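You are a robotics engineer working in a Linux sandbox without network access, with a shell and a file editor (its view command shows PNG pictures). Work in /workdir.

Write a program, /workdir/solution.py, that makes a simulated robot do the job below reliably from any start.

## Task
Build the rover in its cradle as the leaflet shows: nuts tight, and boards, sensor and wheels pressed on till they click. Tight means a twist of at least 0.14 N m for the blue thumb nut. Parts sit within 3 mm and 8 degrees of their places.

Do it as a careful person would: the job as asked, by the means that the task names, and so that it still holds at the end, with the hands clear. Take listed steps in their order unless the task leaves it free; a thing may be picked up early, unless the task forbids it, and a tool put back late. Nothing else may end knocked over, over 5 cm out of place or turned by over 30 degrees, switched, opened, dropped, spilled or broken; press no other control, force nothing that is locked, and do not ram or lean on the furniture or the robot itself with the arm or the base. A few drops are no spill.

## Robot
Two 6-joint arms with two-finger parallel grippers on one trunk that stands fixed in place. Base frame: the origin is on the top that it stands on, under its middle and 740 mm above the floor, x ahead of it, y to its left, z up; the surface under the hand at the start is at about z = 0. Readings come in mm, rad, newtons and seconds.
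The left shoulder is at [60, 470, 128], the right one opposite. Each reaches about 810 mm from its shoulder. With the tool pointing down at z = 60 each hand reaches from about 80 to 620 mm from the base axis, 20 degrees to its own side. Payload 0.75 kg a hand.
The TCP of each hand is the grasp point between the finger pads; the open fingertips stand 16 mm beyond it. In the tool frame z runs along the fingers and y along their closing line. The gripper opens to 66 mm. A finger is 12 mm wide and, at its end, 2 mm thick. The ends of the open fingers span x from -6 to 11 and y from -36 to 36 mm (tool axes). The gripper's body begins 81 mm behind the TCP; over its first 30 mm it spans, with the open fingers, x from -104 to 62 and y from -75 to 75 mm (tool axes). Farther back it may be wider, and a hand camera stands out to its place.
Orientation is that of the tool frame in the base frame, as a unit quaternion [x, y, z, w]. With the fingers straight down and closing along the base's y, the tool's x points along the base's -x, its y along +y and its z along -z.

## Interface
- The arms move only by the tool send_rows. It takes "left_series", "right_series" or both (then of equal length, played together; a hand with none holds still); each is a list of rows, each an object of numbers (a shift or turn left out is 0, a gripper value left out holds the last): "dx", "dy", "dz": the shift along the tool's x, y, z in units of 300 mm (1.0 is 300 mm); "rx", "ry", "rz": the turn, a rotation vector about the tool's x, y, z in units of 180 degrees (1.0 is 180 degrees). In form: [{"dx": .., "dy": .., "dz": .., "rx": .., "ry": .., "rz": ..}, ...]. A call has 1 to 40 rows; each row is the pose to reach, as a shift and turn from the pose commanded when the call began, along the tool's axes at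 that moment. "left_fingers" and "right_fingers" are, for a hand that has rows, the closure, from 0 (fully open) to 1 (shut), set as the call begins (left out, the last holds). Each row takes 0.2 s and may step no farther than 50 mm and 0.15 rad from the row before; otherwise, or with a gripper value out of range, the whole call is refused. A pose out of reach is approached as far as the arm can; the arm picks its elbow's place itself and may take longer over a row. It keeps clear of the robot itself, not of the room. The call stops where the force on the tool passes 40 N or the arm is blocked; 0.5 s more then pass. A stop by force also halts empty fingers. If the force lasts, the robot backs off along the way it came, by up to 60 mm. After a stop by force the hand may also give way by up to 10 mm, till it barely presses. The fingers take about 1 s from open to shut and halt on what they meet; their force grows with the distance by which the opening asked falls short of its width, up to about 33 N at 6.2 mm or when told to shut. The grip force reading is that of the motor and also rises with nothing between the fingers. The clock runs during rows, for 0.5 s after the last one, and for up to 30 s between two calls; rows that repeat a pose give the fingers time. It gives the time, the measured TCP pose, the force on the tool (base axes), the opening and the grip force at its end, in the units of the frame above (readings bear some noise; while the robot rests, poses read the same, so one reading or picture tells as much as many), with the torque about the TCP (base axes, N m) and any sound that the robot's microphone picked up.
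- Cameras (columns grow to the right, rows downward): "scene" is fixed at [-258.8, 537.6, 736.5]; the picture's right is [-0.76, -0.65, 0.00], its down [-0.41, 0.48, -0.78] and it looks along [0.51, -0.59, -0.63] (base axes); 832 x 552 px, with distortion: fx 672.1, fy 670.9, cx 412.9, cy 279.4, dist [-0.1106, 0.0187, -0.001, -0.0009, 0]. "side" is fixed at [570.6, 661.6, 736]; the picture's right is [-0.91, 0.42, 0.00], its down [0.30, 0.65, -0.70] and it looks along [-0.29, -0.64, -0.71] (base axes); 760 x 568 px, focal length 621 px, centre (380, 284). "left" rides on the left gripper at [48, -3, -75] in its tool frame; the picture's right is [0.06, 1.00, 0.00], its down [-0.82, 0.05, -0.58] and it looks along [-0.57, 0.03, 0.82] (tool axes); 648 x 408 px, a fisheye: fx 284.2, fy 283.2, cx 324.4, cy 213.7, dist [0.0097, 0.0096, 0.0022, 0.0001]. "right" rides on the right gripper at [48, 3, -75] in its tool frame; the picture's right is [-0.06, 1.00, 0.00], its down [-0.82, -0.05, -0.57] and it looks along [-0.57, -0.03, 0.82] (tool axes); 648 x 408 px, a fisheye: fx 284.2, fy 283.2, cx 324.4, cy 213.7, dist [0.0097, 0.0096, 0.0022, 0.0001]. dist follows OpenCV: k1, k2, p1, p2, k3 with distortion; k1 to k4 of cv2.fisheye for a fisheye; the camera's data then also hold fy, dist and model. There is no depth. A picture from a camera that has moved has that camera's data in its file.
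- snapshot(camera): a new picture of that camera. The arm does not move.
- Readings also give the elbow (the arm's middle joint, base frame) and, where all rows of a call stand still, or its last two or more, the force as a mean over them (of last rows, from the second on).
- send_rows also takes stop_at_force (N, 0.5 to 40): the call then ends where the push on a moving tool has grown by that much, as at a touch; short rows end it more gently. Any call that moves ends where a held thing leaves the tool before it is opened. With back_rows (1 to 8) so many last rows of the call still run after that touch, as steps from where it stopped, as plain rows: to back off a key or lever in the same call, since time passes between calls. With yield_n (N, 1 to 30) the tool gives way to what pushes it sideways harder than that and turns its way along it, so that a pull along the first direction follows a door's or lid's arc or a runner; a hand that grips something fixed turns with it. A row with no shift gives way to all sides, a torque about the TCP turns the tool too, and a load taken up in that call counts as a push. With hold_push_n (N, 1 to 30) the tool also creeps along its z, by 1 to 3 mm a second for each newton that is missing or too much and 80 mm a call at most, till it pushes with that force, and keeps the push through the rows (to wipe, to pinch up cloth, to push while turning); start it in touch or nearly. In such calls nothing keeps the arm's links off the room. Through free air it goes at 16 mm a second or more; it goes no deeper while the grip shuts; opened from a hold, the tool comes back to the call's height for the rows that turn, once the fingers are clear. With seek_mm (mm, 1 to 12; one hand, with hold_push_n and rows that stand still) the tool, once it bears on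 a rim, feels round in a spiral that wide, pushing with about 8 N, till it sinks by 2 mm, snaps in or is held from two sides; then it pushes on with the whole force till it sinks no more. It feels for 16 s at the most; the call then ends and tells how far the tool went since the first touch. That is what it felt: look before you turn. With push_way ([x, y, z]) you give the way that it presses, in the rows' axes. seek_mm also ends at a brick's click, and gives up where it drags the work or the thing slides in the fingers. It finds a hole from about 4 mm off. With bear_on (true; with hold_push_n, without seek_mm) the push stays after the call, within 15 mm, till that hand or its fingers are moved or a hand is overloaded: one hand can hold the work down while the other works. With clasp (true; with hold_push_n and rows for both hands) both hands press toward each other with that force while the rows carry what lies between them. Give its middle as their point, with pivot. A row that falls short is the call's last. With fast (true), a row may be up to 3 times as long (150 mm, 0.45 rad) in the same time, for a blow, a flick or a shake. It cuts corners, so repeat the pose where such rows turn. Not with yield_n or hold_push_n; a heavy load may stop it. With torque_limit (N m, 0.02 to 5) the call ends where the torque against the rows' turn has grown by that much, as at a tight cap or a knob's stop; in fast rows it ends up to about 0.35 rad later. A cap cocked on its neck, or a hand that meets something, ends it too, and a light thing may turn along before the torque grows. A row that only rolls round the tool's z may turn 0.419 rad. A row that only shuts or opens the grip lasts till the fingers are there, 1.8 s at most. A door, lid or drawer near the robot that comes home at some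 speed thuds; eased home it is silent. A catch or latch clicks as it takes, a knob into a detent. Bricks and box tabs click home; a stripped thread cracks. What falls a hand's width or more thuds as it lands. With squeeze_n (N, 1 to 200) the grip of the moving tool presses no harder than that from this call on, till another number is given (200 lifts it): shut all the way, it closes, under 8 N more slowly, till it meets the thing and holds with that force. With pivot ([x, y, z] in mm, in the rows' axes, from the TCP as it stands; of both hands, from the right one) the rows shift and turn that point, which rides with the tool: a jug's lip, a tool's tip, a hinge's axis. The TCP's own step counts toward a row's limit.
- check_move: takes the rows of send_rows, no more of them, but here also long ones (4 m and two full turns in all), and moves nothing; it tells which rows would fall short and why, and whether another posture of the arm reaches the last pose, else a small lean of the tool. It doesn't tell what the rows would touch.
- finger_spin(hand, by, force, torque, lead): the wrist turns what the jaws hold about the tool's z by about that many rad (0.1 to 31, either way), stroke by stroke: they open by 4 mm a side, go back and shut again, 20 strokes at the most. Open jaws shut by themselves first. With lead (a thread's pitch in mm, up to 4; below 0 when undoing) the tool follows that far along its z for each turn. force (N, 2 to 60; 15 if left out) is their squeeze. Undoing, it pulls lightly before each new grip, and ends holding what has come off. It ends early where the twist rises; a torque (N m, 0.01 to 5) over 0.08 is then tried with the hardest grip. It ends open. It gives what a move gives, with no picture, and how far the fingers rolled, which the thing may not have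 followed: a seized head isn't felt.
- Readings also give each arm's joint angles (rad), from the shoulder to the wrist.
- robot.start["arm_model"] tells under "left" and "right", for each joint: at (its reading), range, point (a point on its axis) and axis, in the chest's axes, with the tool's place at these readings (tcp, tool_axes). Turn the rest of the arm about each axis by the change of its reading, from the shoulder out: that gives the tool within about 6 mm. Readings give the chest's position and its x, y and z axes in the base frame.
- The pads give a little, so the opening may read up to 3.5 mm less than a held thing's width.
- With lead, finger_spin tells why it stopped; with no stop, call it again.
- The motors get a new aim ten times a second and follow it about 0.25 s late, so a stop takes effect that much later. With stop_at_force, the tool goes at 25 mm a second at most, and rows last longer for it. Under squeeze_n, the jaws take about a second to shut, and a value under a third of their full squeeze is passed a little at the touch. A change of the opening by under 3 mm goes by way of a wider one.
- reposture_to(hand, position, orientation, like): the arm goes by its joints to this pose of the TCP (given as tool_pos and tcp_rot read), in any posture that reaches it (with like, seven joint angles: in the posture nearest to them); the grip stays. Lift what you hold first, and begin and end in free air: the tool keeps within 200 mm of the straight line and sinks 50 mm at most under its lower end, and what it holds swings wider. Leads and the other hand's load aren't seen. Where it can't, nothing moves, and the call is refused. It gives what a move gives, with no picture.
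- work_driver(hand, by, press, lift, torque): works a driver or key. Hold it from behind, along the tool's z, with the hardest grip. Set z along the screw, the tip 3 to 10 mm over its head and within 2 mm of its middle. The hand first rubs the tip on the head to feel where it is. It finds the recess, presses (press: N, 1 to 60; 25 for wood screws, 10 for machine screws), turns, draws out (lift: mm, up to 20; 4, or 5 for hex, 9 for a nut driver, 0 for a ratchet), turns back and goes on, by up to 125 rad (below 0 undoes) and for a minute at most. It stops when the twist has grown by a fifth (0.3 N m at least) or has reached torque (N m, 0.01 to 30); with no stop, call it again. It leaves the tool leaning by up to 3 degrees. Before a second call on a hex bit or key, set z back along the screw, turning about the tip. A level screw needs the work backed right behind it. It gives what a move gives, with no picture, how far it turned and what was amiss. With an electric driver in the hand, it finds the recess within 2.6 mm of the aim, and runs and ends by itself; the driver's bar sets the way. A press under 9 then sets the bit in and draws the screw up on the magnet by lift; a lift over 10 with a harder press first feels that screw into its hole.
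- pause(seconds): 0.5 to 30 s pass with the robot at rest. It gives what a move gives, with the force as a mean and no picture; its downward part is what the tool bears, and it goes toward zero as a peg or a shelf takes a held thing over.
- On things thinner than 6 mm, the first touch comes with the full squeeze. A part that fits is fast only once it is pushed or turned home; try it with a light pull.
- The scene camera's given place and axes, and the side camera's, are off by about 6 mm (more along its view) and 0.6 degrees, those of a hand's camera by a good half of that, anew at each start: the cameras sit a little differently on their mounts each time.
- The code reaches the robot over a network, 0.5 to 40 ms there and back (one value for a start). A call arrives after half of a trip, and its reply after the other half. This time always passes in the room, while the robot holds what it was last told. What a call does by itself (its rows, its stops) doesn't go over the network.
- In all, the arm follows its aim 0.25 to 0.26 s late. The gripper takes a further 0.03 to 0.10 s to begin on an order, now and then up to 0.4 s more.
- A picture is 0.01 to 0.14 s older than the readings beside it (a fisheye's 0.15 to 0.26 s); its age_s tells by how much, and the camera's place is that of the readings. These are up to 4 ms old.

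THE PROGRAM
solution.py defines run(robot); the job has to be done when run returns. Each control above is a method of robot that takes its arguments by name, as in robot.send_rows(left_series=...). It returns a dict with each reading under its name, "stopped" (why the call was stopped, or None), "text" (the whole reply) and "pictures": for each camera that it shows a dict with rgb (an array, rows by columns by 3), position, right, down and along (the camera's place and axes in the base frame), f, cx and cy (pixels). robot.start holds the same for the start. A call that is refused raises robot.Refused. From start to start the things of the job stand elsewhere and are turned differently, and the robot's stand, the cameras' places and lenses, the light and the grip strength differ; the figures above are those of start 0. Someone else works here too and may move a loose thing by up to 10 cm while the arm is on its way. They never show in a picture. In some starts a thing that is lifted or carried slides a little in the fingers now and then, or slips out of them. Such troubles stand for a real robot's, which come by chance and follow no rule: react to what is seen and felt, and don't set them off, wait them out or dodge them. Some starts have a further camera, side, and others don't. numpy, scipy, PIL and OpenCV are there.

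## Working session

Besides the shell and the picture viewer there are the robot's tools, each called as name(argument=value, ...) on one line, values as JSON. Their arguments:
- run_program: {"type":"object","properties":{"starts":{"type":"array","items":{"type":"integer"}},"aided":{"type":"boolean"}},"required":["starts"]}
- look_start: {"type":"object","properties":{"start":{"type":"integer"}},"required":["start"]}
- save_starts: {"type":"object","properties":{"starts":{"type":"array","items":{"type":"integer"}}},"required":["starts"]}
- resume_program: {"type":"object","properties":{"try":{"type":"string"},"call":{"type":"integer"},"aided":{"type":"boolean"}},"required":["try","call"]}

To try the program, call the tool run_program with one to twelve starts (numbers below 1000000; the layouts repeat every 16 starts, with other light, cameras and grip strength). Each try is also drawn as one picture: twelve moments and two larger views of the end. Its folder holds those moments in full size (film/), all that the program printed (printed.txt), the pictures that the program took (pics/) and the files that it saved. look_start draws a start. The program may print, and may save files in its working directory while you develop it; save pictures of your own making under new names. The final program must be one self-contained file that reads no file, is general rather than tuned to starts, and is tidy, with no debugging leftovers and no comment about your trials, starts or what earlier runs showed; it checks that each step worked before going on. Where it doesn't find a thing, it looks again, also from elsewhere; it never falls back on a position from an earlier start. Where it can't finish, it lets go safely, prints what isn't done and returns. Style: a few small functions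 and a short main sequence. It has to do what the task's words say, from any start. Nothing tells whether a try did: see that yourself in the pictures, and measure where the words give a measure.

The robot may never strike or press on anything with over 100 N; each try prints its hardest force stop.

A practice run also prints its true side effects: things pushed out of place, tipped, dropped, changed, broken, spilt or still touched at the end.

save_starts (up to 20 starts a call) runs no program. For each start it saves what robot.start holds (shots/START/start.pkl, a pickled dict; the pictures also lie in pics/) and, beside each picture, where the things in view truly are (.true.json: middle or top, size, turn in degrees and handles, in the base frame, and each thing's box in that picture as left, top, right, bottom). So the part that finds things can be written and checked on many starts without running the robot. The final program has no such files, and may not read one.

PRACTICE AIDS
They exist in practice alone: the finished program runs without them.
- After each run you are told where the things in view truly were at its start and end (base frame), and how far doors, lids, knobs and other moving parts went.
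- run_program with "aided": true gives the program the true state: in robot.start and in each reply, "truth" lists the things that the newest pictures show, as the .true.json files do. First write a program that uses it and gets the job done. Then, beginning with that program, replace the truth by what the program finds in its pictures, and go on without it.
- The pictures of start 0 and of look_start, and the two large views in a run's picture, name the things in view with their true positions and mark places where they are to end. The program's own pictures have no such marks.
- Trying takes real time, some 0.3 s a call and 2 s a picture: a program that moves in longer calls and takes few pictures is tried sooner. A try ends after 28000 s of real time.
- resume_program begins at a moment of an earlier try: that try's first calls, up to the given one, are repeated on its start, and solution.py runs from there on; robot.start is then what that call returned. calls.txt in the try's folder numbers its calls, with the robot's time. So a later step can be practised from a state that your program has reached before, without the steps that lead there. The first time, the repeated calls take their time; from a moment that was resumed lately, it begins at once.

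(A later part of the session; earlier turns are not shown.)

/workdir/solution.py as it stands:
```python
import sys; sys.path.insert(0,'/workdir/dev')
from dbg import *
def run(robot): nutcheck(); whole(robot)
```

```bash
cd /workdir; for s in 72 70 80 75; do grep -m1 -B16 "all the way" runs/061_start$s/log.txt | grep -v pressed | cut -c1-130; echo; done; for s in 72 76; do grep -m1 -B9 "rover is not" runs/061_start$s/log.txt | cut -c1-130; echo; done;  grep -m1 -B5 "moved in" runs/061_start7[12]/log.txt | cut -c20-150
```

```text
168/67 miss [1.0 1.3 8.7 -0.0 0.2 -0.2] 0.88 0.72 [1.3 -0.2 -1.8 0.8 1.6 0.2]
170/68 miss [0.6 0.6 7.9 0.0 0.0 0.2] 0.89 0.72 [1.3 -0.2 -1.8 0.8 1.8 0.1]
171/68 dipped
172/69 miss [-0.2 -0.3 1.7 -0.1 -0.3 0.3] 0.82 0.72 [1.3 0.1 -1.8 0.3 1.5 -0.4]
175/70 miss [0.3 0.2 1.6 -0.1 -0.0 0.0] 0.89 0.74 [1.4 0.1 -1.9 0.1 1.6 -0.4]
178/71 miss [-0.3 -0.3 1.8 -0.2 0.3 0.2] 0.83 0.72 [1.4 0.1 -1.9 0.3 1.6 -0.4]
181/72 miss [-0.3 0.2 1.7 -0.0 0.5 0.0] 0.84 0.75 [1.4 0.1 -1.9 0.1 1.6 -0.4]
184/73 miss [-0.2 0.2 1.8 0.0 0.5 0.1] 0.84 0.73 [1.4 0.1 -1.9 0.1 1.6 -0.4]
187/74 miss [-0.3 -0.2 1.6 -0.7 0.7 -0.2] 0.79 0.72 [1.4 0.0 -1.9 0.3 1.5 -0.2]
190/75 miss [-0.1 -0.6 1.6 -1.1 0.5 0.1] 0.82 0.73 [1.3 -0.0 -1.8 0.5 1.4 -0.2]
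The battery: it does not go all the way in.

126/51 dipped
127/52 miss [-0.8 0.0 5.5 0.2 0.7 -0.1] 0.58 0.78 [1.1 0.0 2.9 0.7 0.8 0.2]
129/52 shaken
130/53 miss [-0.6 -0.0 1.3 0.6 1.0 -0.2] 0.58 0.80 [1.1 0.2 3.1 0.5 0.7 0.1]
133/54 miss [-1.4 0.0 1.7 0.2 1.5 -0.2] 0.61 0.80 [1.2 0.0 2.8 0.8 0.9 0.1]
136/55 miss [-1.1 -0.0 1.9 0.2 1.8 -0.1] 0.62 0.79 [1.2 -0.0 2.8 0.9 0.9 0.1]
139/56 miss [-0.8 -0.4 1.7 0.2 1.7 -0.3] 0.60 0.79 [1.2 -0.0 2.7 0.8 0.8 0.0]
142/57 miss [-0.8 -0.4 1.9 0.3 1.8 -0.3] 0.62 0.79 [1.2 -0.0 2.7 0.8 0.7 0.0]
145/58 miss [-1.1 -0.2 2.0 0.6 1.9 -0.1] 0.60 0.79 [1.2 -0.0 2.5 0.8 0.5 -0.1]
148/59 miss [-0.9 -0.4 1.8 0.5 1.8 -0.0] 0.59 0.78 [1.1 -0.1 2.4 0.9 0.2 -0.3]
The left motor: it does not go all the way in.

117/46 dipped
118/47 miss [0.3 0.3 5.0 0.2 0.2 -0.5] 0.60 0.89 [-0.4 -0.0 3.6 0.5 2.4 0.0]
120/47 shaken
121/48 miss [0.1 0.5 1.2 0.6 -0.2 -0.5] 0.64 0.86 [-0.2 -0.0 3.6 0.7 3.1 0.1]
124/49 miss [-0.0 0.4 1.7 0.4 -0.1 -0.1] 0.66 0.86 [-0.3 0.0 3.7 0.6 2.8 0.0]
127/50 miss [0.1 0.5 1.5 0.6 -0.4 -0.2] 0.60 0.87 [-0.2 -0.0 3.6 0.6 3.1 0.0]
130/51 miss [-0.1 0.4 2.5 0.7 0.5 -0.5] 0.67 0.87 [-0.5 -0.0 3.8 0.6 2.1 0.0]
133/52 miss [0.3 0.4 2.0 0.8 0.6 -0.2] 0.65 0.88 [-0.5 -0.0 3.7 0.6 2.1 -0.0]
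136/53 miss [0.3 0.5 2.3 1.2 0.6 -0.4] 0.63 0.88 [-0.4 -0.0 3.7 0.7 2.2 -0.0]
139/54 miss [0.1 0.5 2.1 1.2 0.4 -0.6] 0.66 0.86 [-0.4 -0.0 3.6 0.6 2.3 -0.0]
The left motor: it does not go all the way in.

326/109 miss [0.1 -0.0 20.2 0.1 0.1 0.2] 0.92 0.77 [-0.2 0.1 0.2 -0.2 -0.2 -0.4]
327/109 dipped
328/110 miss [0.4 0.9 11.5 1.1 0.2 0.0] 0.90 0.79 [-0.2 0.0 0.2 -0.2 -0.2 -0.4]
330/111 miss [0.2 0.9 3.9 1.1 0.2 -0.0] 0.89 0.73 [-0.1 0.0 0.1 -0.3 -0.2 -0.4]
333/112 miss [-0.6 0.4 1.6 1.3 0.1 0.3] 0.86 0.73 [-0.1 0.1 0.1 -0.2 0.0 -0.3]
336/113 miss [0.3 0.5 1.3 1.3 -0.3 0.3] 0.85 0.65 [-0.1 0.0 0.2 -0.3 0.4 -0.4]
339/114 miss [0.0 -0.2 0.9 1.2 -0.4 0.2] 0.84 0.68 [-0.1 0.1 0.2 -0.3 0.6 -0.3]
342/115 miss [0.5 -0.5 0.8 1.2 -0.4 0.0] 0.87 0.64 [-0.1 0.1 0.2 -0.3 0.6 -0.3]
345/116 miss [-0.1 -0.2 1.0 1.3 -0.5 0.1] 0.86 0.68 [-0.1 0.1 0.1 -0.5 0.7 -0.4]
348/117 miss [-0.4 0.3 1.2 0.8 0.2 0.1] 0.84 0.67 [-0.1 0.1 -0.4 -1.4 0.4 -0.4]
The deck: it does not go all the way in.

1198/283 miss [-3.8 -0.1 22.0 -0.3 0.2 -0.7] 0.90 0.57 [-0.1 0.2 0.0 0.2 -0.1 -0.1]
1200/284 miss [0.9 -2.6 14.8 -0.3 -0.1 0.1] 0.90 0.53 [-0.1 0.2 0.0 0.2 -0.1 -0.1]
1202/285 miss [1.1 -0.3 10.4 -0.2 -0.0 0.1] 0.87 0.53 [-0.2 0.2 0.1 0.2 0.0 0.0]
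1203/285 dipped
1204/286 miss [-0.5 -0.2 5.6 -1.5 2.1 0.3] 0.89 0.58 [-0.1 0.1 0.1 0.2 0.0 0.1]
  ! 1205 send_rows {'heard': 'snap'}
1206/286 shaken
1207/287 miss [-1.1 0.2 0.4 -0.0 1.3 0.1] 0.86 0.28 [-0.2 0.1 0.3 -0.1 -0.9 0.0]
1209/288 miss [-0.2 0.3 0.7 -0.0 1.3 0.2] 0.78 0.28 [-0.3 0.2 0.4 0.1 -1.0 0.0]
The left wheel: the rover is not where it was.

1161/273 miss [-2.2 0.3 10.5 -0.2 -0.2 -0.0] 0.96 0.55 [-0.2 0.3 0.1 0.1 -0.1 0.0]
1163/274 miss [0.6 -0.9 8.4 -0.0 -0.1 -0.2] 0.93 0.53 [-0.3 0.3 0.1 0.1 -0.3 0.1]
1165/275 miss [-0.2 -0.3 10.2 -0.1 0.2 -0.1] 0.97 0.57 [-0.2 0.3 0.1 0.2 -0.1 0.0]
1166/275 dipped
1167/276 miss [-0.1 -0.5 5.1 -0.5 1.3 0.1] 0.91 0.48 [-0.3 0.3 0.2 0.1 -0.4 0.2]
  ! 1168 send_rows {'heard': 'snap'}
1169/276 shaken
1170/277 miss [0.8 -0.2 0.2 1.3 0.9 0.4] 0.92 0.32 [-0.4 0.3 0.4 0.0 -1.7 0.3]
1172/278 miss [0.7 -0.3 0.2 1.3 0.8 0.3] 0.91 0.31 [-0.4 0.3 0.4 -0.0 -1.7 0.3]
The left wheel: the rover is not where it was.

g.txt-1021/218 pick [0.5 -0.2 0.1 0.0 -0.2 0.4] [0.1 0.1 0.1 -0.1 0.1 0.1]
g.txt-1023/218 closed [0.3 -1.1 0.0 -0.1 -0.1 -0.3] 53.00 27.10
g.txt-1024/218 SAVE t=1679
g.txt-1026/219 miss [-5.1 1.1 25.1 0.3 -1.1 0.5] 0.27 0.79 [2.1 0.0 -0.6 -0.2 -0.9 0.2]
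g.txt-1028/220 miss [-5.1 0.9 24.9 0.4 -1.4 0.6] 0.27 0.79 [2.0 0.1 -0.7 -0.3 -1.1 0.1]
g.txt:The shield: it has moved in the fingers.

g.txt-444/155 miss [-0.1 -0.3 7.4 0.3 0.0 -1.5] 0.40 0.57 [-0.5 -0.0 -0.5 0.3 0.4 -0.1]
g.txt-446/156 miss [-0.1 -0.2 2.0 0.2 -0.1 -1.4] 0.40 0.61 [-0.5 0.0 -0.5 0.3 0.4 -0.1]
g.txt-448/156 pressed
g.txt-449/157 miss [0.5 -0.2 -0.8 -0.0 -0.2 -1.2] 0.30 0.55 [-0.9 0.1 -0.3 0.5 0.1 -0.2]
g.txt-451/158 miss [0.4 -0.1 -0.8 0.1 0.0 -1.2] 0.34 0.58 [-0.9 0.2 -0.2 0.3 0.3 -0.1]
g.txt:The rear sleeve: it has moved in the fingers.
```

```bash
cd /workdir; ls; ls dev dev/src; wc -l dev/src/*.py; cat dev/final.py; cat dev/build.sh; cat dev/whole.py
```

```text
dev
pics
runs
shots
solution.py
start0
dev:
__pycache__
asm.pkl
build.sh
cal2.py
cal_a.py
cal_c.py
cal_c2.py
cal_f.py
cal_p.py
ch.pkl
chk.py
dbg.py
ed.py
ex.py
final.py
lay.py
lib.py
m.png
m2.png
mc.pkl
rep.sh
rover.py
sc.py
src
src_055
t1.py
t10.py
t11.py
t2.py
t3.py
t4.py
t5.py
t6.py
t7.py
t8.py
t9.py
tools.py
vis.py
whole.py

dev/src:
1_geometry.py
2_view.py
3_parts.py
4_arm.py
5_bench.py
6_plan.py
7_skills.py
  170 dev/src/1_geometry.py
  190 dev/src/2_view.py
  194 dev/src/3_parts.py
  222 dev/src/4_arm.py
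  182 dev/src/5_bench.py
   98 dev/src/6_plan.py
  308 dev/src/7_skills.py
 1364 total
import re
s=open('/workdir/dev/rover.py').read()
s=''.join(l for l in s.splitlines(True) if not l.strip().startswith('log('))
s=s.replace("held, seen = arm.opening, []","held = arm.opening")
assert 'log(' not in s.replace('np.log(','')
compile(s,'solution.py','exec')
open('/workdir/solution.py','w').write(s); print(len(s.splitlines()),'lines')
#!/bin/sh
cd /workdir/dev; cat src/*.py > rover.py
python3 chk.py rover.py | grep -v "cast"
import sys; sys.path.insert(0,'/workdir/dev')
from dbg import *
def run(robot): whole(robot)
```

```bash
cd /workdir; cat dev/src/7_skills.py
```

```text
# ---------------------------------------------------------------- handling

def sight(bench, arm, part, widest):
    """Place a loose part by a new picture from close by."""
    view, others, prior = arm.look(), bench.things(part), doubt((3, 3, 1), (1, 1, 3))
    match, reverse = (view.fit(part.shape, part.pose @ turn(z=yaw), prior, others, widest) for yaw in (0, 180))
    if len(part.turns) == 1 and reverse.score > max(match.score + .05, .45):
        part.pose = reverse.pose
        raise Setback("it lies the other way round")
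    if match.score < .45:
        raise Setback("it is not where it was")
    part.pose = match.pose


def straddle(bench, arm, part, grip):
    """Line the open fingers up over the part by sight, and lower them around it."""
    bias, over, way = np.zeros(6), grip @ shift(z=-15), (part.pose @ grip)[:3, 2]
    for _ in range(4):
        arm.approach(moved(part.pose @ over, bias), way)
        sight(bench, arm, part, 8)
        bias += (difference(arm.aim, arm.tool) - bias) * .5
        error = difference(inv(part.pose @ over) @ arm.tool, np.eye(4))
        log("pick", error, bias)
        if norm(error[:2]) < 1.3 and norm(error[3:]) < .03:
            break
    arm.move(arm.line(arm.aim @ shift(z=15 + part.spare - error[2]), 3))
    arm.level((part.pose @ grip)[2, 3], part.spare)


def grasp(bench, arm, part, grip, width):
    bench.travel(arm, part.pose @ grip @ shift(z=-60))
    sight(bench, arm, part, 16)
    straddle(bench, arm, part, grip)
    arm.open(0)
    log("closed", difference(arm.tool, part.pose @ grip), arm.opening, arm.reply[arm.name + "_gripper_force"])
    if abs(arm.opening - width + 1.5) > 4:
        raise Setback("the fingers missed it")


def pick(bench, arm, part, grip):
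    grasp(bench, arm, part, grip, part.width)
    slip = difference(inv(arm.tool) @ part.pose, inv(grip)) * (1, 0, 1, 0, 1, 0)
    arm.part, arm.hold = part, moved(inv(grip), slip)
    arm.first_hold, arm.source = arm.hold, part.pose
    arm.move(arm.line(shift(z=part.travel + 3) @ arm.aim, 4) + arm.line(arm.aim @ shift(z=-40), 8))


def measure(bench, arm):
    """Place the held part and the rover by one new picture. Gives the part's pose in its seat's frame."""
    part = arm.part
    for _ in range(2):
        view = arm.look()
        held = view.fit(part.shape, arm.tool @ arm.first_hold, doubt((1.5, .7, 1), (1, 2, 1), arm.tool), bench.things(part),
                        start=arm.tool @ arm.hold)
        part.pose = held.pose
        rover = best(view.fit(bench.rover.shape, bench.plate, doubt((2, 2, .7), (.2, .2, .7)), bench.things(bench.rover),
                              widest, bench.rover.pose) for widest in (8, 24))
        miss = difference(inv(rover.pose @ part.seat) @ held.pose, np.eye(4))
        log("miss", miss, held.score, rover.score, difference(inv(arm.tool) @ held.pose, arm.first_hold))
        if min(held.score, rover.score) > .35:
            bench.rover.pose, arm.hold = rover.pose, inv(arm.tool) @ held.pose
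            return miss
        arm.move([])
    raise Setback("it has moved in the fingers" if held.score < rover.score else "the rover is not where it was")


def proud(part, miss):
    """How far the highest corner of a part stands out of its seat."""
    return miss[2] + abs(part.shape.points[:, 1::-1] @ (miss[3], -miss[4])).max()


def centring(bench, part, miss):
    """A small force towards the middle of the seat."""
    return -(bench.plate @ part.seat)[:3, :2] @ np.clip(1.5 * miss[:2], -3, 3)


def insert(bench, arm, way):
    """Line the held part up before its seat by sight, and start it in."""
    part = arm.part

    def mouth():
        return bench.rover.pose @ part.seat @ shift(z=part.travel - 1) @ inv(arm.hold)

    bench.travel(arm, pose(-18 * way) @ mouth())
    measure(bench, arm)
    path = arm.jacobian(arm.aimed)[:3] @ arm.nudge(way)
    drift, bias, arm.snapped = path @ (bench.plate @ part.seat)[:3, :2], np.zeros(6), False
    for attempt in range(14):
        arm.approach(moved(pose(-path * (4 if attempt else 7)) @ mouth(), bias), way)
        miss = measure(bench, arm)
        bias = np.clip(bias + (difference(arm.aim, arm.tool) - bias) * max(1 / (1.5 + attempt), .3), -6, 6)
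        swing = abs(miss[5]) * part.shape.radii.max() / 2 / len(part.turns)
        if norm(miss[:2] + drift * (miss[2] - part.travel + 1)) + swing < .6 + .08 * attempt:
            arm.move(arm.leg(arm.aimed + arm.nudge(way) * (miss[2] - part.travel + 3.5), 6))
            log("dipped")
            miss = measure(bench, arm)
            if miss[2] > part.travel - 2 and not part.crown:
                arm.press(way, 3, .018, centring(bench, part, miss))
                log("shaken")
                miss = measure(bench, arm)
            if miss[2] < part.travel - 2 or arm.snapped:
                return miss
    raise Setback("it does not go in")


def lower(bench, arm, way, miss):
    """Slide a part the rest of the way into its seat, shaking it where it sticks."""
    part = arm.part
    for force in (3, 3, 5, 3, 8, 12):
        last = np.inf
        while 4 < miss[2] < last - 1:
            arm.move(arm.line(pose(way * min(miss[2] - 1, 8)) @ arm.aim, 2))
            last, miss = miss[2], measure(bench, arm)
        arm.press(way, force, .015, centring(bench, part, miss))
        log("pressed")
        miss = measure(bench, arm)
        if miss[2] < 1.2 and proud(part, miss) < 2:
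            return
    raise Setback("it does not go all the way in")


def regrip(bench, arm, nut, squeeze):
    """Take a nut on its stud so that the wrist turns about its axis."""
    for attempt in range(4):
        sight(bench, arm, nut, 16)
        nut.pose = pose(nut.pose[:3, 3], (0, 0, np.arctan2(-arm.aim[1, 0], -arm.aim[0, 0])))
        ideal = arm.forward(arm.inverse(nut.pose @ shift(z=20) @ DOWN @ shift(-1.5), .38))
        error = difference(inv(ideal) @ arm.tool, np.eye(4))
        log("regrip", error, nut.pose[:3, 3])
        if norm(error[:3] * (1, .6, .15)) < 1.5 + .3 * attempt and norm(error[3:5]) < .04:
            break
        straddle(bench, arm, nut, inv(nut.pose) @ ideal)
    arm.level(ideal[2, 3])
    arm.open(0, squeeze)


def stroke(bench, arm, nut, angle, squeeze, limit):
    """Turn a nut by the angle with a new grip. Tells whether the torque reading reached the limit before that."""
    arm.move(arm.roll(-angle / 2))
    regrip(bench, arm, nut, squeeze)
    held, seen = arm.opening, []
    for torque in arm.twists(angle / 2, 5):
        log(seen.append(round(100 * torque)))
        if torque > limit or arm.opening < held - 1.2:
            break
    log("twist", limit, seen, held, arm.opening)
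    arm.move([])
    arm.open(nut.width + 11)
    return torque > limit


def tighten(bench, nut):
    arm = bench.nearest(nut.pose)
    bench.travel(arm, arm.facing(nut.pose[:3, 3]) @ shift(z=50) @ DOWN)
    arm.open(nut.width + 11)
    friction = np.mean(list(arm.twists(2, 0)))
    for _ in range(14):
        if stroke(bench, arm, nut, 5.4, 20, friction + .09) and all(
                stroke(bench, arm, nut, 1.4, 200, friction + TIGHT + .05) for _ in range(2)):
            arm.rise(35)
            return confirm(bench, nut, nut.home)
    raise Setback("it does not come tight")


def release(arm):
    arm.open(arm.opening + NARROW + 1)
    arm.part = None
    arm.rise(35)


def touch(bench, arm, part):
    """Set the shut fingertips just over a part's crown."""
    arm.open(0)
    sight(bench, arm, part, 8)
    arm.approach(pose(apply(part.pose, part.crown) + 3 * Z - apply(arm.tool, FINGERTIP)) @ arm.aim, -Z)


def set_down(bench, arm, T):
    bench.travel(arm, shift(z=15) @ T @ inv(arm.hold))
    arm.move(arm.line(shift(z=(T - arm.tool @ arm.hold)[2, 3] - 4) @ arm.aim, 2))
    arm.stay()
    arm.move([])
    arm.part.pose = arm.tool @ arm.hold
    release(arm)


def fetch(bench, part):
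    """Get the part into a hand that can bring it to its seat, and give that arm."""
    for _ in range(4):
        source, target, *further = plan(bench, part)
        log(part.name, source.arm.name, source.cost, target.cost, len(further), source.pose[:3, 3], rotvec(source.grip @ DOWN) * 57.3)
        part.pose = source.pose
        pick(bench, source.arm, part, source.grip)
        if not further:
            part.seat = inv(bench.plate) @ target.pose
            return source.arm
        set_down(bench, source.arm, target.pose)
    raise Setback("no arm gets a hold that suits its place")


def confirm(bench, part, place):
    """See that a part sits in its place."""
    arm = bench.busy
    arm.open(66)
    view = arm.look()
    rover = view.fit(bench.rover.shape.joined(part.shape, place), bench.rover.pose, doubt(2, .3), (), 8)
    match = view.fit(part.shape, rover.pose @ place, doubt((1.5, 1.5, .8), 2), bench.things(part), 12)
    miss = difference(inv(rover.pose @ place) @ match.pose, np.eye(4))
    log("placed", miss, match.score, rover.score)
    if match.score < .45 or norm(miss[:2]) > 2.5 or proud(part, miss) > 3.5:
        raise Setback("it does not sit in its place")


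def place(bench, part):
    """Bring a part to its seat, and press it on if it is one that clicks."""
    arm = fetch(bench, part)
    log("SAVE")
    way = -(bench.plate @ part.seat)[:3, 2]
    miss = insert(bench, arm, way)
    if part.fastening != "click":
        lower(bench, arm, way, miss)
        release(arm)
        return confirm(bench, part, part.seat)
    if part.crown and not arm.snapped:
        release(arm)
        touch(bench, arm, part)
    arm.click(way)
    if not arm.snapped:
        raise Setback("it did not click")
    release(arm)


def mount(bench, part):
    """Put a part on the rover and fasten it. A nut may be on its stud already."""
    threaded = part.fastening == "thread"
    if not threaded or norm((part.pose - bench.rover.pose @ part.seat)[:3, 3] * (1, 1, .5)) > 6:
        place(bench, part)
    if threaded:
        tighten(bench, part)
    bench.add(part)


def secure(bench):
    """If a part was heard to pop off, press on those that click, the last first, until it is heard to click again."""
    parts = [part for part in bench.fitted if part.fastening == "click"]
    for part in reversed(parts):
        if sum(arm.clicks for arm in bench.arms) < len(parts) and not part.crown:
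            seat = bench.plate @ part.seat
            hold = min(chain(*holds(bench, part, seat, product(bench.arms, part.grips()), NARROW)), key=lambda hold: hold.cost)
            hold.arm.open(part.width + WIDE)
            hold.arm.snapped = False
            grasp(bench, hold.arm, bench.rover, inv(bench.plate) @ hold.pose @ hold.grip, part.width)
            hold.arm.click(-seat[:3, 2])
            release(hold.arm)
    if sum(arm.clicks for arm in bench.arms) < len(parts):
        raise Setback("something has popped off")


def let_go(bench):
    """Get the working hand free and clear, laying what it holds back where it came from."""
    arm = bench.busy
    if arm:
        arm.settle()
        if arm.part:
            arm.part.pose = arm.tool @ arm.hold
        else:
            bench.snags += [apply(arm.tool, FINGERTIP + (0, side * arm.opening / 2, 0)) for side in SIDES]
        if arm.part and arm.opening > arm.part.width - 5:
            arm.move(arm.line(pose((arm.part.travel + 8) * (bench.plate @ arm.part.seat)[:3, 2]) @ arm.aim, 3))
            set_down(bench, arm, arm.source)
        else:
            release(arm)
        arm.open(66)


def persist(bench, part):
    """Mount a part, looking for it anew after each setback."""
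    for attempt in range(7):
        try:
            if attempt:
                let_go(bench)
            if part in bench.loose:
                if attempt or part.pose is None:
                    bench.search(part)
                mount(bench, part)
            return secure(bench)
        except (Setback, bench.robot.Refused) as setback:
            print(f"The {part.name}: {setback}.")
            log("SETBACK")
    raise Setback(f"the {part.name} could not be mounted")


def run(robot):
    bench = Bench(robot, kit())
    log("BENCH", bench)
    try:
        bench.prepare()
        bench.survey()
        log("SAVE")
        for part in list(bench.loose):
            persist(bench, part)
            log("SAVE", "done")
        print("The rover is built.")
    except (Setback, robot.Refused) as setback:
        print(f"Gave up: {setback}. Not done: {', '.join(part.name for part in bench.loose)}.")
    with suppress(Setback, robot.Refused):
        let_go(bench)
        bench.park(bench.busy or bench.arms[0])
```

```bash
cd /workdir; cat dev/src/4_arm.py dev/src/5_bench.py
```

```text
# ---------------------------------------------------------------- arms

AXES = np.eye(3)[[2, 1, 1, 2, 1, 2]]
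LINKS = np.array([(0, 0, 0), (0, 0, 0), (59.55, 0, 300), (0, 0, 300), (0, 0, 0), (0, 0, 199.75)])
LIMITS = np.array([(-2.9, -1.7, .25, -2.9, .15, -2.98), (2.9, 1.19, 3.0, 2.9, 2.15, 2.98)])
STIFFNESS = np.array([55, 200, 190, 48, 55, 12]) * 1000.    # N mm per rad
MOUNTS = {"left": pose((48.4, -2.9, -74.3), (-.4903, -.4616, 1.4603)),
          "right": pose((47.8, 2.4, -75.7), (-.4694, -.4981, 1.575))}


class Arm:
    """One arm, steered by its joints. True angles are the readings plus offsets, which are found by calibration."""

    def __init__(self, robot, side):
        self.robot, self.side, self.name = robot, side, hand_of(side)
        self.shoulder = np.array([60., 470 * side, 128])
        self.signs = np.array([-side, 1, 1, -side, 1, -side])
        self.offsets, self.mount = np.zeros(6), MOUNTS[self.name]
        self.sense, self.snapped, self.clicks = np.zeros(6), False, 0
        self.part = self.hold = self.first_hold = self.source = None

    def frames(self, angles):
        frames = [shift(*self.shoulder)]
        for link, axis, angle in zip(LINKS, AXES, angles):
            frames.append(frames[-1] @ pose(link, axis * angle))
        return frames[1:]

    def forward(self, angles):
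        return self.frames(angles)[-1]

    def jacobian(self, angles):
        frames = np.array(self.frames(angles))
        axes = np.einsum("kij,kj->ki", frames[:, :3, :3], AXES)
        return np.c_[np.cross(axes, frames[-1, :3, 3] - frames[:, :3, 3]), axes].T

    def inverse(self, T, least_bend=.22):
        """Angles for a tool pose. Where the elbow would have to be too straight, the tool leans about its tip."""
        tip, (upper, fore) = apply(T, (0, 0, 12)), norm(LINKS[2:4], axis=1)
        hand, span = apply(T, -LINKS[5]) - tip, self.shoulder - tip
        reach = (upper + fore) * np.cos((least_bend + self.offsets[2]) / 2)
        widest = np.arccos(np.clip((span @ span + hand @ hand - reach ** 2) / (2 * norm(span) * norm(hand)), -1, 1))
        lean = max(np.arccos(unit(hand) @ unit(span)) - widest, 0)
        T = pose(tip, unit(np.cross(hand, span)) * lean) @ pose(-tip) @ T
        wrist = apply(T, -LINKS[5]) - self.shoulder
        bend = np.arccos(np.clip((wrist @ wrist - upper ** 2 - fore ** 2) / (2 * upper * fore), -1, 1))
        kink, swing = np.arctan2(LINKS[2, 0], LINKS[2, 2]), np.arctan2(wrist[1], wrist[0])
        lift = np.arctan2(norm(wrist[:2]), wrist[2]) - np.arctan2(fore * np.sin(bend), upper + fore * np.cos(bend))
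        R = pose(rotvec=(0, -lift - bend, 0)) @ pose(rotvec=(0, 0, -swing)) @ T
        return np.array([swing, lift - kink, bend + kink, np.arctan2(R[1, 2], R[0, 2]), np.arctan2(norm(R[:2, 2]), R[2, 2]),
                         np.arctan2(R[2, 1], -R[2, 0])])

    def allows(self, angles):
        return ((LIMITS[0] < angles - self.offsets) & (angles - self.offsets < LIMITS[1])).all()

    @property
    def tool(self):
        return self.forward(self.reading + self.offsets)

    @property
    def aim(self):
        return self.forward(self.aimed)

    def order(self, angles, sense):
        """The command that brings the joints to these angles against weight and friction, turning in that sense."""
        fore = 300 * np.sin(angles[1] + angles[2])
        sag = np.array([0, .043 * (306 * np.sin(angles[1] + .2) + fore), .036 * fore, 0, 0, 0])
        friction = np.array([5, 0, 0, 4, 5, 8]) + [0, .65, .85, 0, 0, 0] * sag
        return angles - self.offsets + (friction * sense - sag) / 1000

    def take(self, reply):
        coarse = np.delete(reply[f"{self.name}_joint angles"], 2) * self.signs
        J, rest = self.jacobian(coarse)[:3], reply[f"{self.name}_tool_pos"] - self.forward(coarse)[:3, 3]
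        self.reading = coarse + J.T @ np.linalg.solve(J @ J.T + 300 ** 2 * np.eye(3), rest)
        self.push, self.torque = reply[f"{self.name}_force"][2], reply[f"{self.name}_torque"][2]
        self.opening = reply[f"{self.name}_grip_width"]
        self.reply, heard = reply, reply.get("heard") or ""
        self.snapped |= "snap" in heard
        self.clicks += heard.count("snap") - heard.count("pop")

    def restart(self, reply):
        """Take up a known command where the arm stands in free air."""
        position, quaternion = reply[f"{self.name}_tool_pos"], reply[f"{self.name}_tcp_rot"]
        self.aimed = self.command = self.inverse(pose(position, Rotation.from_quat(quaternion).as_rotvec()))
        self.repeat()

    def repeat(self):
        T = self.forward(self.command)
        self.take(self.robot.reposture_to(hand=self.name, position=T[:3, 3].tolist(),
                                          orientation=Rotation.from_matrix(T[:3, :3]).as_quat().tolist(),
                                          like=np.insert(self.command * self.signs, 2, 0).tolist()))

    def settle(self):
        """Take up a known command again after a stop."""
        self.stay()
        self.command = self.order(self.aimed, 0)
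        self.repeat()

    def series(self, commands):
        steps = [inv(self.forward(self.command)) @ self.forward(q) for q in commands]
        rows = [np.r_[T[:3, 3] / 300, rotvec(T) / np.pi].tolist() for T in steps]
        return {f"{self.name}_series": [dict(zip(("dx", "dy", "dz", "rx", "ry", "rz"), row)) for row in rows]}

    def may_reach(self, T):
        """Whether the robot lets the tool go to T, and a little nearer to its own foot."""
        nearer = pose(4 * unit(self.shoulder * (1, 1, 0) - T[:3, 3])) @ shift(z=-3) @ T
        return "no clear posture" not in self.robot.check_move(**self.series([self.order(self.inverse(nearer), 0)]))["text"]

    def send(self, commands, **options):
        rows = [self.command]
        for command in commands:
            poses = [self.forward(q) for q in np.linspace(rows[-1], command, 5)]
            steps = np.array([difference(a, b) for a, b in zip(poses, poses[1:])])
            count = int(4 * max(norm(steps[:, :3], axis=1).max() / 42, norm(steps[:, 3:], axis=1).max() / .14)) + 1
            rows += list(np.linspace(rows[-1], command, count + 1)[1:])
        for first in range(1, len(rows), 40):
            self.take(self.robot.send_rows(**self.series(rows[first:first + 40]), **options))
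            self.command = rows[first:first + 40][-1]
            if self.reply["stopped"] or "out of reach" in self.reply["text"]:
                self.command, self.aimed = self.reading, self.reading + self.offsets
                raise Setback(f"the {self.name} arm was stopped")

    def roll(self, angle, rows=1):
        return self.leg(np.r_[self.aimed[:5], angle + self.offsets[5]], rows)

    def twists(self, angle, push):
        """Roll the wrist to this angle bit by bit, bearing down with the push, and give the torque after each bit."""
        for stop in np.linspace(self.reading[5], angle, 19)[1:]:
            self.send([q + self.load(-push * Z) for q in self.roll(stop, 2)])
            yield self.torque

    def leg(self, angles, rows=1):
        """Commands for a straight move of the joints from the last aim to a new one."""
        start, self.aimed = self.aimed, angles
        self.sense = np.where(abs(angles - start) > .001, np.sign(angles - start), np.sign(self.sense) / 2)
        return [self.order(q, self.sense) for q in np.linspace(start, angles, rows + 1)[1:]]

    def line(self, T, step=20):
        """Commands for a straight move of the tool, in steps of so many mm."""
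        start = self.aim
        change = difference(T, start)
        count = int(norm(change[:3]) / 20) + 1
        rows = int(norm(change[:3]) / count / step) + 1
        return [q for k in range(count) for q in self.leg(self.inverse(moved(start, change * (k + 1) / count)), rows)]

    def move(self, commands, **options):
        self.send(commands + self.leg(self.aimed, 2), **options)

    def approach(self, T, way):
        """Back off and come to T along the way with every joint running steadily, which repeats to a fraction of a mm."""
        far, near, end = (self.inverse(pose(-way * distance) @ T) for distance in (10, 5, 0))
        sense = np.where(abs(end - far) > .002, np.sign(end - far), (1, 1, 1, -1, -1, 1))
        run_up = near - sense * np.maximum(sense * (near - far), .008)
        back = self.line(pose(way * (way @ (T[:3, 3] - self.aim[:3, 3]) - 10)) @ self.aim)
        self.move(back + self.leg(run_up) * 2 + self.leg(near, 5) + self.leg(end, 4))

    def open(self, opening, squeeze=200):
        self.send([self.command] * 2, squeeze_n=squeeze, **{f"{self.name}_fingers": float(np.clip(1 - opening / 66, 0, 1))})

    def level(self, height, spare=0):
        """Bring the tool to a height that it has nearly got to, or leave it so much lower."""
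        for _ in range(4):
            excess = self.tool[2, 3] - height
            if self.push > 8 and excess > 4:
                raise Setback("the fingers came down on something")
            if excess < -1.5 - spare or excess > 1.5 and self.push < 8:
                self.move(self.leg(self.aimed - self.nudge(Z) * excess, 3))

    def rise(self, height):
        self.move(self.line(shift(z=height) @ self.aim, 6))

    def facing(self, point):
        """Upright axes at the point, with x leading away from the shoulder."""
        x, y, _ = point - self.shoulder
        return pose(point, (0, 0, np.arctan2(y, x)))

    def gaze(self, point, distance, pitch=0, roll=0, slant=0):
        """The tool pose that has the point in the free half of the camera's picture."""
        axes = self.facing(point) @ turn(x=slant) @ turn(y=pitch) @ turn(z=roll) @ DOWN
        return axes @ pose(apply(turn(y=-18), (0, 0, -distance)) - self.mount[:3, 3])

    def look(self):
        picture = self.robot.snapshot(camera=self.name)["pictures"][self.name]
        return View(picture, self.tool @ self.mount, [(fingers(round(self.opening)), self.tool)])

    def find_fingers(self):
        """Place the camera on the hand by where the open fingers show in its picture."""
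        view = self.look()
        view.blinds = []
        match = best(view.fit(fingers(66), self.tool, doubt(4, .35), (), 24, self.tool @ shift(x, y))
                     for x, y in product((-5, 0, 5), repeat=2))
        if match.score > .5:
            self.mount = inv(match.pose) @ view.camera

    def nudge(self, way):
        """Joint steps for a mm along the way, by the fewest joints, so that the others stay stuck where they are."""
        J = self.jacobian(self.aimed)[:3] * ((0, 1, 0, 0, 0, 0) if abs(way[2]) > .7 else (0, 0, 0, 1, 1, 0))
        step = np.linalg.lstsq(J, way, rcond=None)[0]
        return step / (way @ J @ step)

    def load(self, force):
        """How far the joints must be told beyond where they are to bear on something with this force."""
        return self.jacobian(self.aimed)[:3].T @ force / STIFFNESS

    def stay(self):
        self.aimed, self.sense = self.reading + self.offsets, np.zeros(6)

    def press(self, way, force, shake, aside=0):
        """Build up a force on what the tool touches while the wrist shakes by up to so many rad, and ease off again."""
        load = self.load(force * way + aside)
        firm = self.order(self.reading + self.offsets, np.sign(self.nudge(way).round(5)))
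        self.send([firm + load * min(k / 10, 1) + shake * np.sin(k / 6) * np.array([0, 0, 0, np.cos(k), np.sin(k), 2 * np.sin(.6 * k)])
                   for k in range(1, 20)])
        self.stay()
        self.move([])

    def click(self, way):
        """Push along the way, harder and harder, until it snaps, and keep the push."""
        for _ in range(12):
            if not self.snapped:
                self.send([self.command + self.load(more * way) for more in (.6, 1.2, 1.8, 1.8)])


# ---------------------------------------------------------------- the bench

TRAVEL_HEIGHT = 140
FURNITURE = furniture()
SURVEY = [(210, 55), (210, 110), (210, 5), (440, 15), (470, 52), (450, 88)]    # distance and bearing from a shoulder
CALIBRATION = [(420, -35), (300, -15, 0, 30), (260, -15, 90), (240, -30, 160), (260, 0, 20), (260, -15, -90),
               (300, -15, -20, -30), (250, -30)]


def calibrate(arms, sightings):
    """Set the arms' joint offsets and camera mounts so that all sightings of the chassis agree. Gives its pose."""
    mounts, (_, _, first, _) = [arm.mount for arm in arms], sightings[0]
    yaw = np.arctan2(first.pose[1, 0], first.pose[0, 0])
    weights = [np.linalg.cholesky(inv(inv(match.information) + inv(doubt(.8, .25)))).T for _, _, match, _ in sightings]
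    spread = np.tile(np.repeat([.05, .05, .6, .006], 3), 2)

    def adopt(x):
        for arm, mount, own in zip(arms, mounts, x[3:].reshape(2, 12)):
            arm.offsets, arm.mount = own[:6], pose(own[6:9], own[9:]) @ mount
        return pose((*first.pose[:2, 3] + x[:2], PLATE_HEIGHT), (0, 0, yaw + x[2]))

    def errors(x):
        plate = adopt(x)
        return np.concatenate([x[3:] / spread] + [
            weight @ difference(arm.forward(reading + arm.offsets) @ arm.mount @ inv(camera) @ match.pose, plate)
            for (arm, reading, match, camera), weight in zip(sightings, weights)])

    solution = least_squares(errors, np.zeros(27), loss="soft_l1", x_scale="jac")
    if np.median(abs(solution.fun)) > 1.5:
        raise Setback("the views of the chassis do not agree")
    return adopt(solution.x)


class Bench:
    """What is known of the work place, and the ways to move about in it."""

    def __init__(self, robot, parts):
        self.robot, self.loose, self.fitted = robot, list(parts), []
        self.rover, self.leaflet = chassis(), leaflet()
        self.arms = [Arm(robot, side) for side in SIDES]
        self.busy = self.plate = None
        self.overview, self.fixtures, self.snags = [], [], []

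    def things(self, but=None):
        return [(FURNITURE, np.eye(4))] + [(part.shape, part.pose) for part in (self.rover, self.leaflet, *self.loose)
                                           if part.pose is not None and part is not but]

    def add(self, part):
        """Count a part to the rover from now on."""
        self.loose.remove(part)
        self.fitted.append(part)
        self.rover.shape = self.rover.shape.joined(part.shape, part.home)

    def nearest(self, T):
        return min(self.arms, key=lambda arm: norm(arm.shoulder - T[:3, 3]))

    def clearance(self, points, but=None, most=60):
        return min(points[:, 2].min() + 2, *(shape.gap(T, points, most) for shape, T in self.fixtures + self.things(but)))

    def room(self, arm, route, most=30):
        """The least clearance of the hand and its load along a route through joint angles."""
        points = np.vstack(hand_points(66))[::3]
        if arm.part:
            points = np.vstack([points, apply(arm.hold, arm.part.shape.points[::5])])
        return min(self.clearance(apply(arm.forward(q), points), arm.part, most)
                   for a, b in zip(route, route[1:]) for q in np.linspace(a, b, 2 + int(abs(a - b).max() / .1))[1:])

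    def travel(self, arm, T):
        """Take the tool up, across and down to T, with the other arm out of the way."""
        if self.busy not in (arm, None):
            self.park(self.busy)
        self.busy = arm
        rise, fall = (shift(z=max(TRAVEL_HEIGHT - U[2, 3], 0)) @ U for U in (arm.aim, T))
        first, last = arm.inverse(rise), arm.inverse(fall)
        routes = [first, last], [first, *[np.r_[q[0], -.35, 1.95, 0, 1.54, q[5]] for q in (first, last)], last]
        rooms = [self.room(arm, route) for route in routes]
        pace = 1 if max(rooms) >= 30 else 30
        arm.move(arm.line(rise) + [q for angles in routes[np.argmax(rooms)][1:] for q in arm.leg(angles, pace)] +
                 arm.leg(last, 2) + arm.line(T))

    def park(self, arm):
        self.travel(arm, shift(300, arm.side * 420, 220) @ DOWN)
        self.busy = None

    def look_from(self, arm, poses):
        """A view from the first of the tool poses that is safe, or else from where the hand is."""
        for angles in map(arm.inverse, poses):
            if arm.allows(angles) and self.room(arm, [angles] * 2, 60) >= 60:
                self.travel(arm, arm.forward(angles))
                break
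        return arm.look()

    def look_at(self, arm, point, roll, distance=310):
        stands = (0, 5), (0, -5), (20, -15), (70, -25), (110, -35)
        return self.look_from(arm, [arm.gaze(point, distance + more, pitch, roll) for more, pitch in stands])

    def views(self, askew=0):
        for arm, (distance, bearing) in product(self.arms, SURVEY):
            point = apply(pose(arm.shoulder) @ turn(z=-arm.side * (bearing + askew)), (distance, 0, -arm.shoulder[2]))
            yield self.look_at(arm, point, 4 * askew)

    def prepare(self):
        """Find the chassis, and calibrate both arms on it."""
        for arm in self.arms:
            arm.restart(self.robot.start)
            self.park(arm)
            arm.find_fingers()
        matches = (best(view.find(self.rover, ())) for askew in (0, 15) for view in self.views(askew))
        found = next((match.pose for match in matches if match.score > .5), None)
        if found is None:
            raise Setback("the chassis was not found")
        sightings = []
        for arm, stand in product(self.arms, CALIBRATION):
            view = self.look_from(arm, [arm.gaze(found[:3, 3], *stand)])
            match = best(view.find(self.rover, ()))
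            if match.score > .5:
                sightings.append((arm, arm.reading, match, view.camera))
        self.plate = self.rover.pose = calibrate(self.arms, sightings)
        self.fixtures.append((cradle(), self.plate))
        for arm in self.arms:
            arm.aimed = arm.aimed + arm.offsets

    def survey(self):
        """Find the leaflet and the loose parts."""
        self.overview = views = list(self.views())
        places = [shift(x, y) for x in range(300, 700, 20) for y in range(-300, 301, 30)]
        self.leaflet.pose = best(view.refine(self.leaflet, [view.likeness(self.leaflet, T, ()) for T in places], (),
                                             doubt((20, 20, 1), (.2, .2, 5))) for view in views[4::6]).pose
        self.spot(self.loose, views)
        self.fixtures += [(stand(), pose(apply(part.pose, part.shape.middles[1]) * (1, 1, 0)))
                          for part in self.loose if "wheel" in part.name and part.pose is not None]

    def vacant(self, part, T):
        """Whether no other thing is known to be where the part would be."""
        return all(shape.gap(U, apply(T, part.shape.middles[:1]), 2) >= 2 for shape, U in self.things(part)[1:])

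    def spot(self, parts, views, rests=None):
        """Give each of the parts the best match in the views that no other part has."""
        others = self.things()
        matches = [(match, part, view) for part in parts for view in views for match in view.find(part, others, rests)]
        for match, part, view in sorted(matches, key=lambda found: -found[0].score):
            if part.pose is None and match.score > .4 and self.vacant(part, match.pose):
                if len(parts) == 1 or apply(inv(self.plate), match.pose[:3, 3])[1] * part.seat[1, 3] >= 0:
                    self.note(part, match.pose, view)

    def note(self, part, T, view):
        part.pose = bore_side(T, view, self.plate @ part.seat) if "wheel" in part.name else T

    def compare(self, part, guess, views):
        """The pose near the guess on which two views agree."""
        others, prior = self.things(part), doubt(6, 7)
        first = views[0].fit(part.shape, guess, prior, others, 16)
        second = views[1].fit(part.shape, first.pose, inv(inv(first.information + prior) + inv(doubt(1.5, .7))), others)
        return Match(second.pose, min(first.score, second.score))

    def look_around(self, part, last):
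        """Seek a part from close by, around and beneath where it was: upright on the table, toppled, or on the rover."""
        part.pose = None
        below = [shift(z=-drop) @ last for drop in range(0, int(last[2, 3]) + 1, 6)]
        below = [last, *takewhile(lambda T: self.clearance(apply(T, part.shape.points)) > -4, below)]
        views = [self.look_at(self.nearest(last), below[-1][:3, 3], roll, 220) for roll in (-60, 60)]
        rests = [*part.falls, *(shift(z=height) @ part.rests[0] for height in (35, 65))]
        odd = [match.pose for view in views for match in view.find(part, self.things(), rests)
               if match.score > .3 and self.vacant(part, match.pose)]
        match = best(self.compare(part, guess, views) for guess in below[-5:] + odd)
        self.spot([part], views)
        if match.score > .55 and (part.pose is None or match.score > self.compare(part, part.pose, views).score + .1):
            self.note(part, match.pose, views[1])
        log("around", match.score, last[:3, 3], match.pose[:3, 3], part.pose is not None and difference(part.pose, np.eye(4)))

    def search(self, part):
        """Find a part anew: around where it was, anywhere on the table, or at its seat."""
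        if part.pose is not None:
            self.look_around(part, part.pose)
        for askew in (0, 15, -15):
            if part.pose is None:
                self.spot([part], list(self.views(askew)), part.rests + part.falls)
                self.look_around(part, self.rover.pose @ part.seat @ shift(z=part.travel) if part.pose is None else part.pose)
        if part.pose is None:
            raise Setback("it is nowhere to be seen")
```

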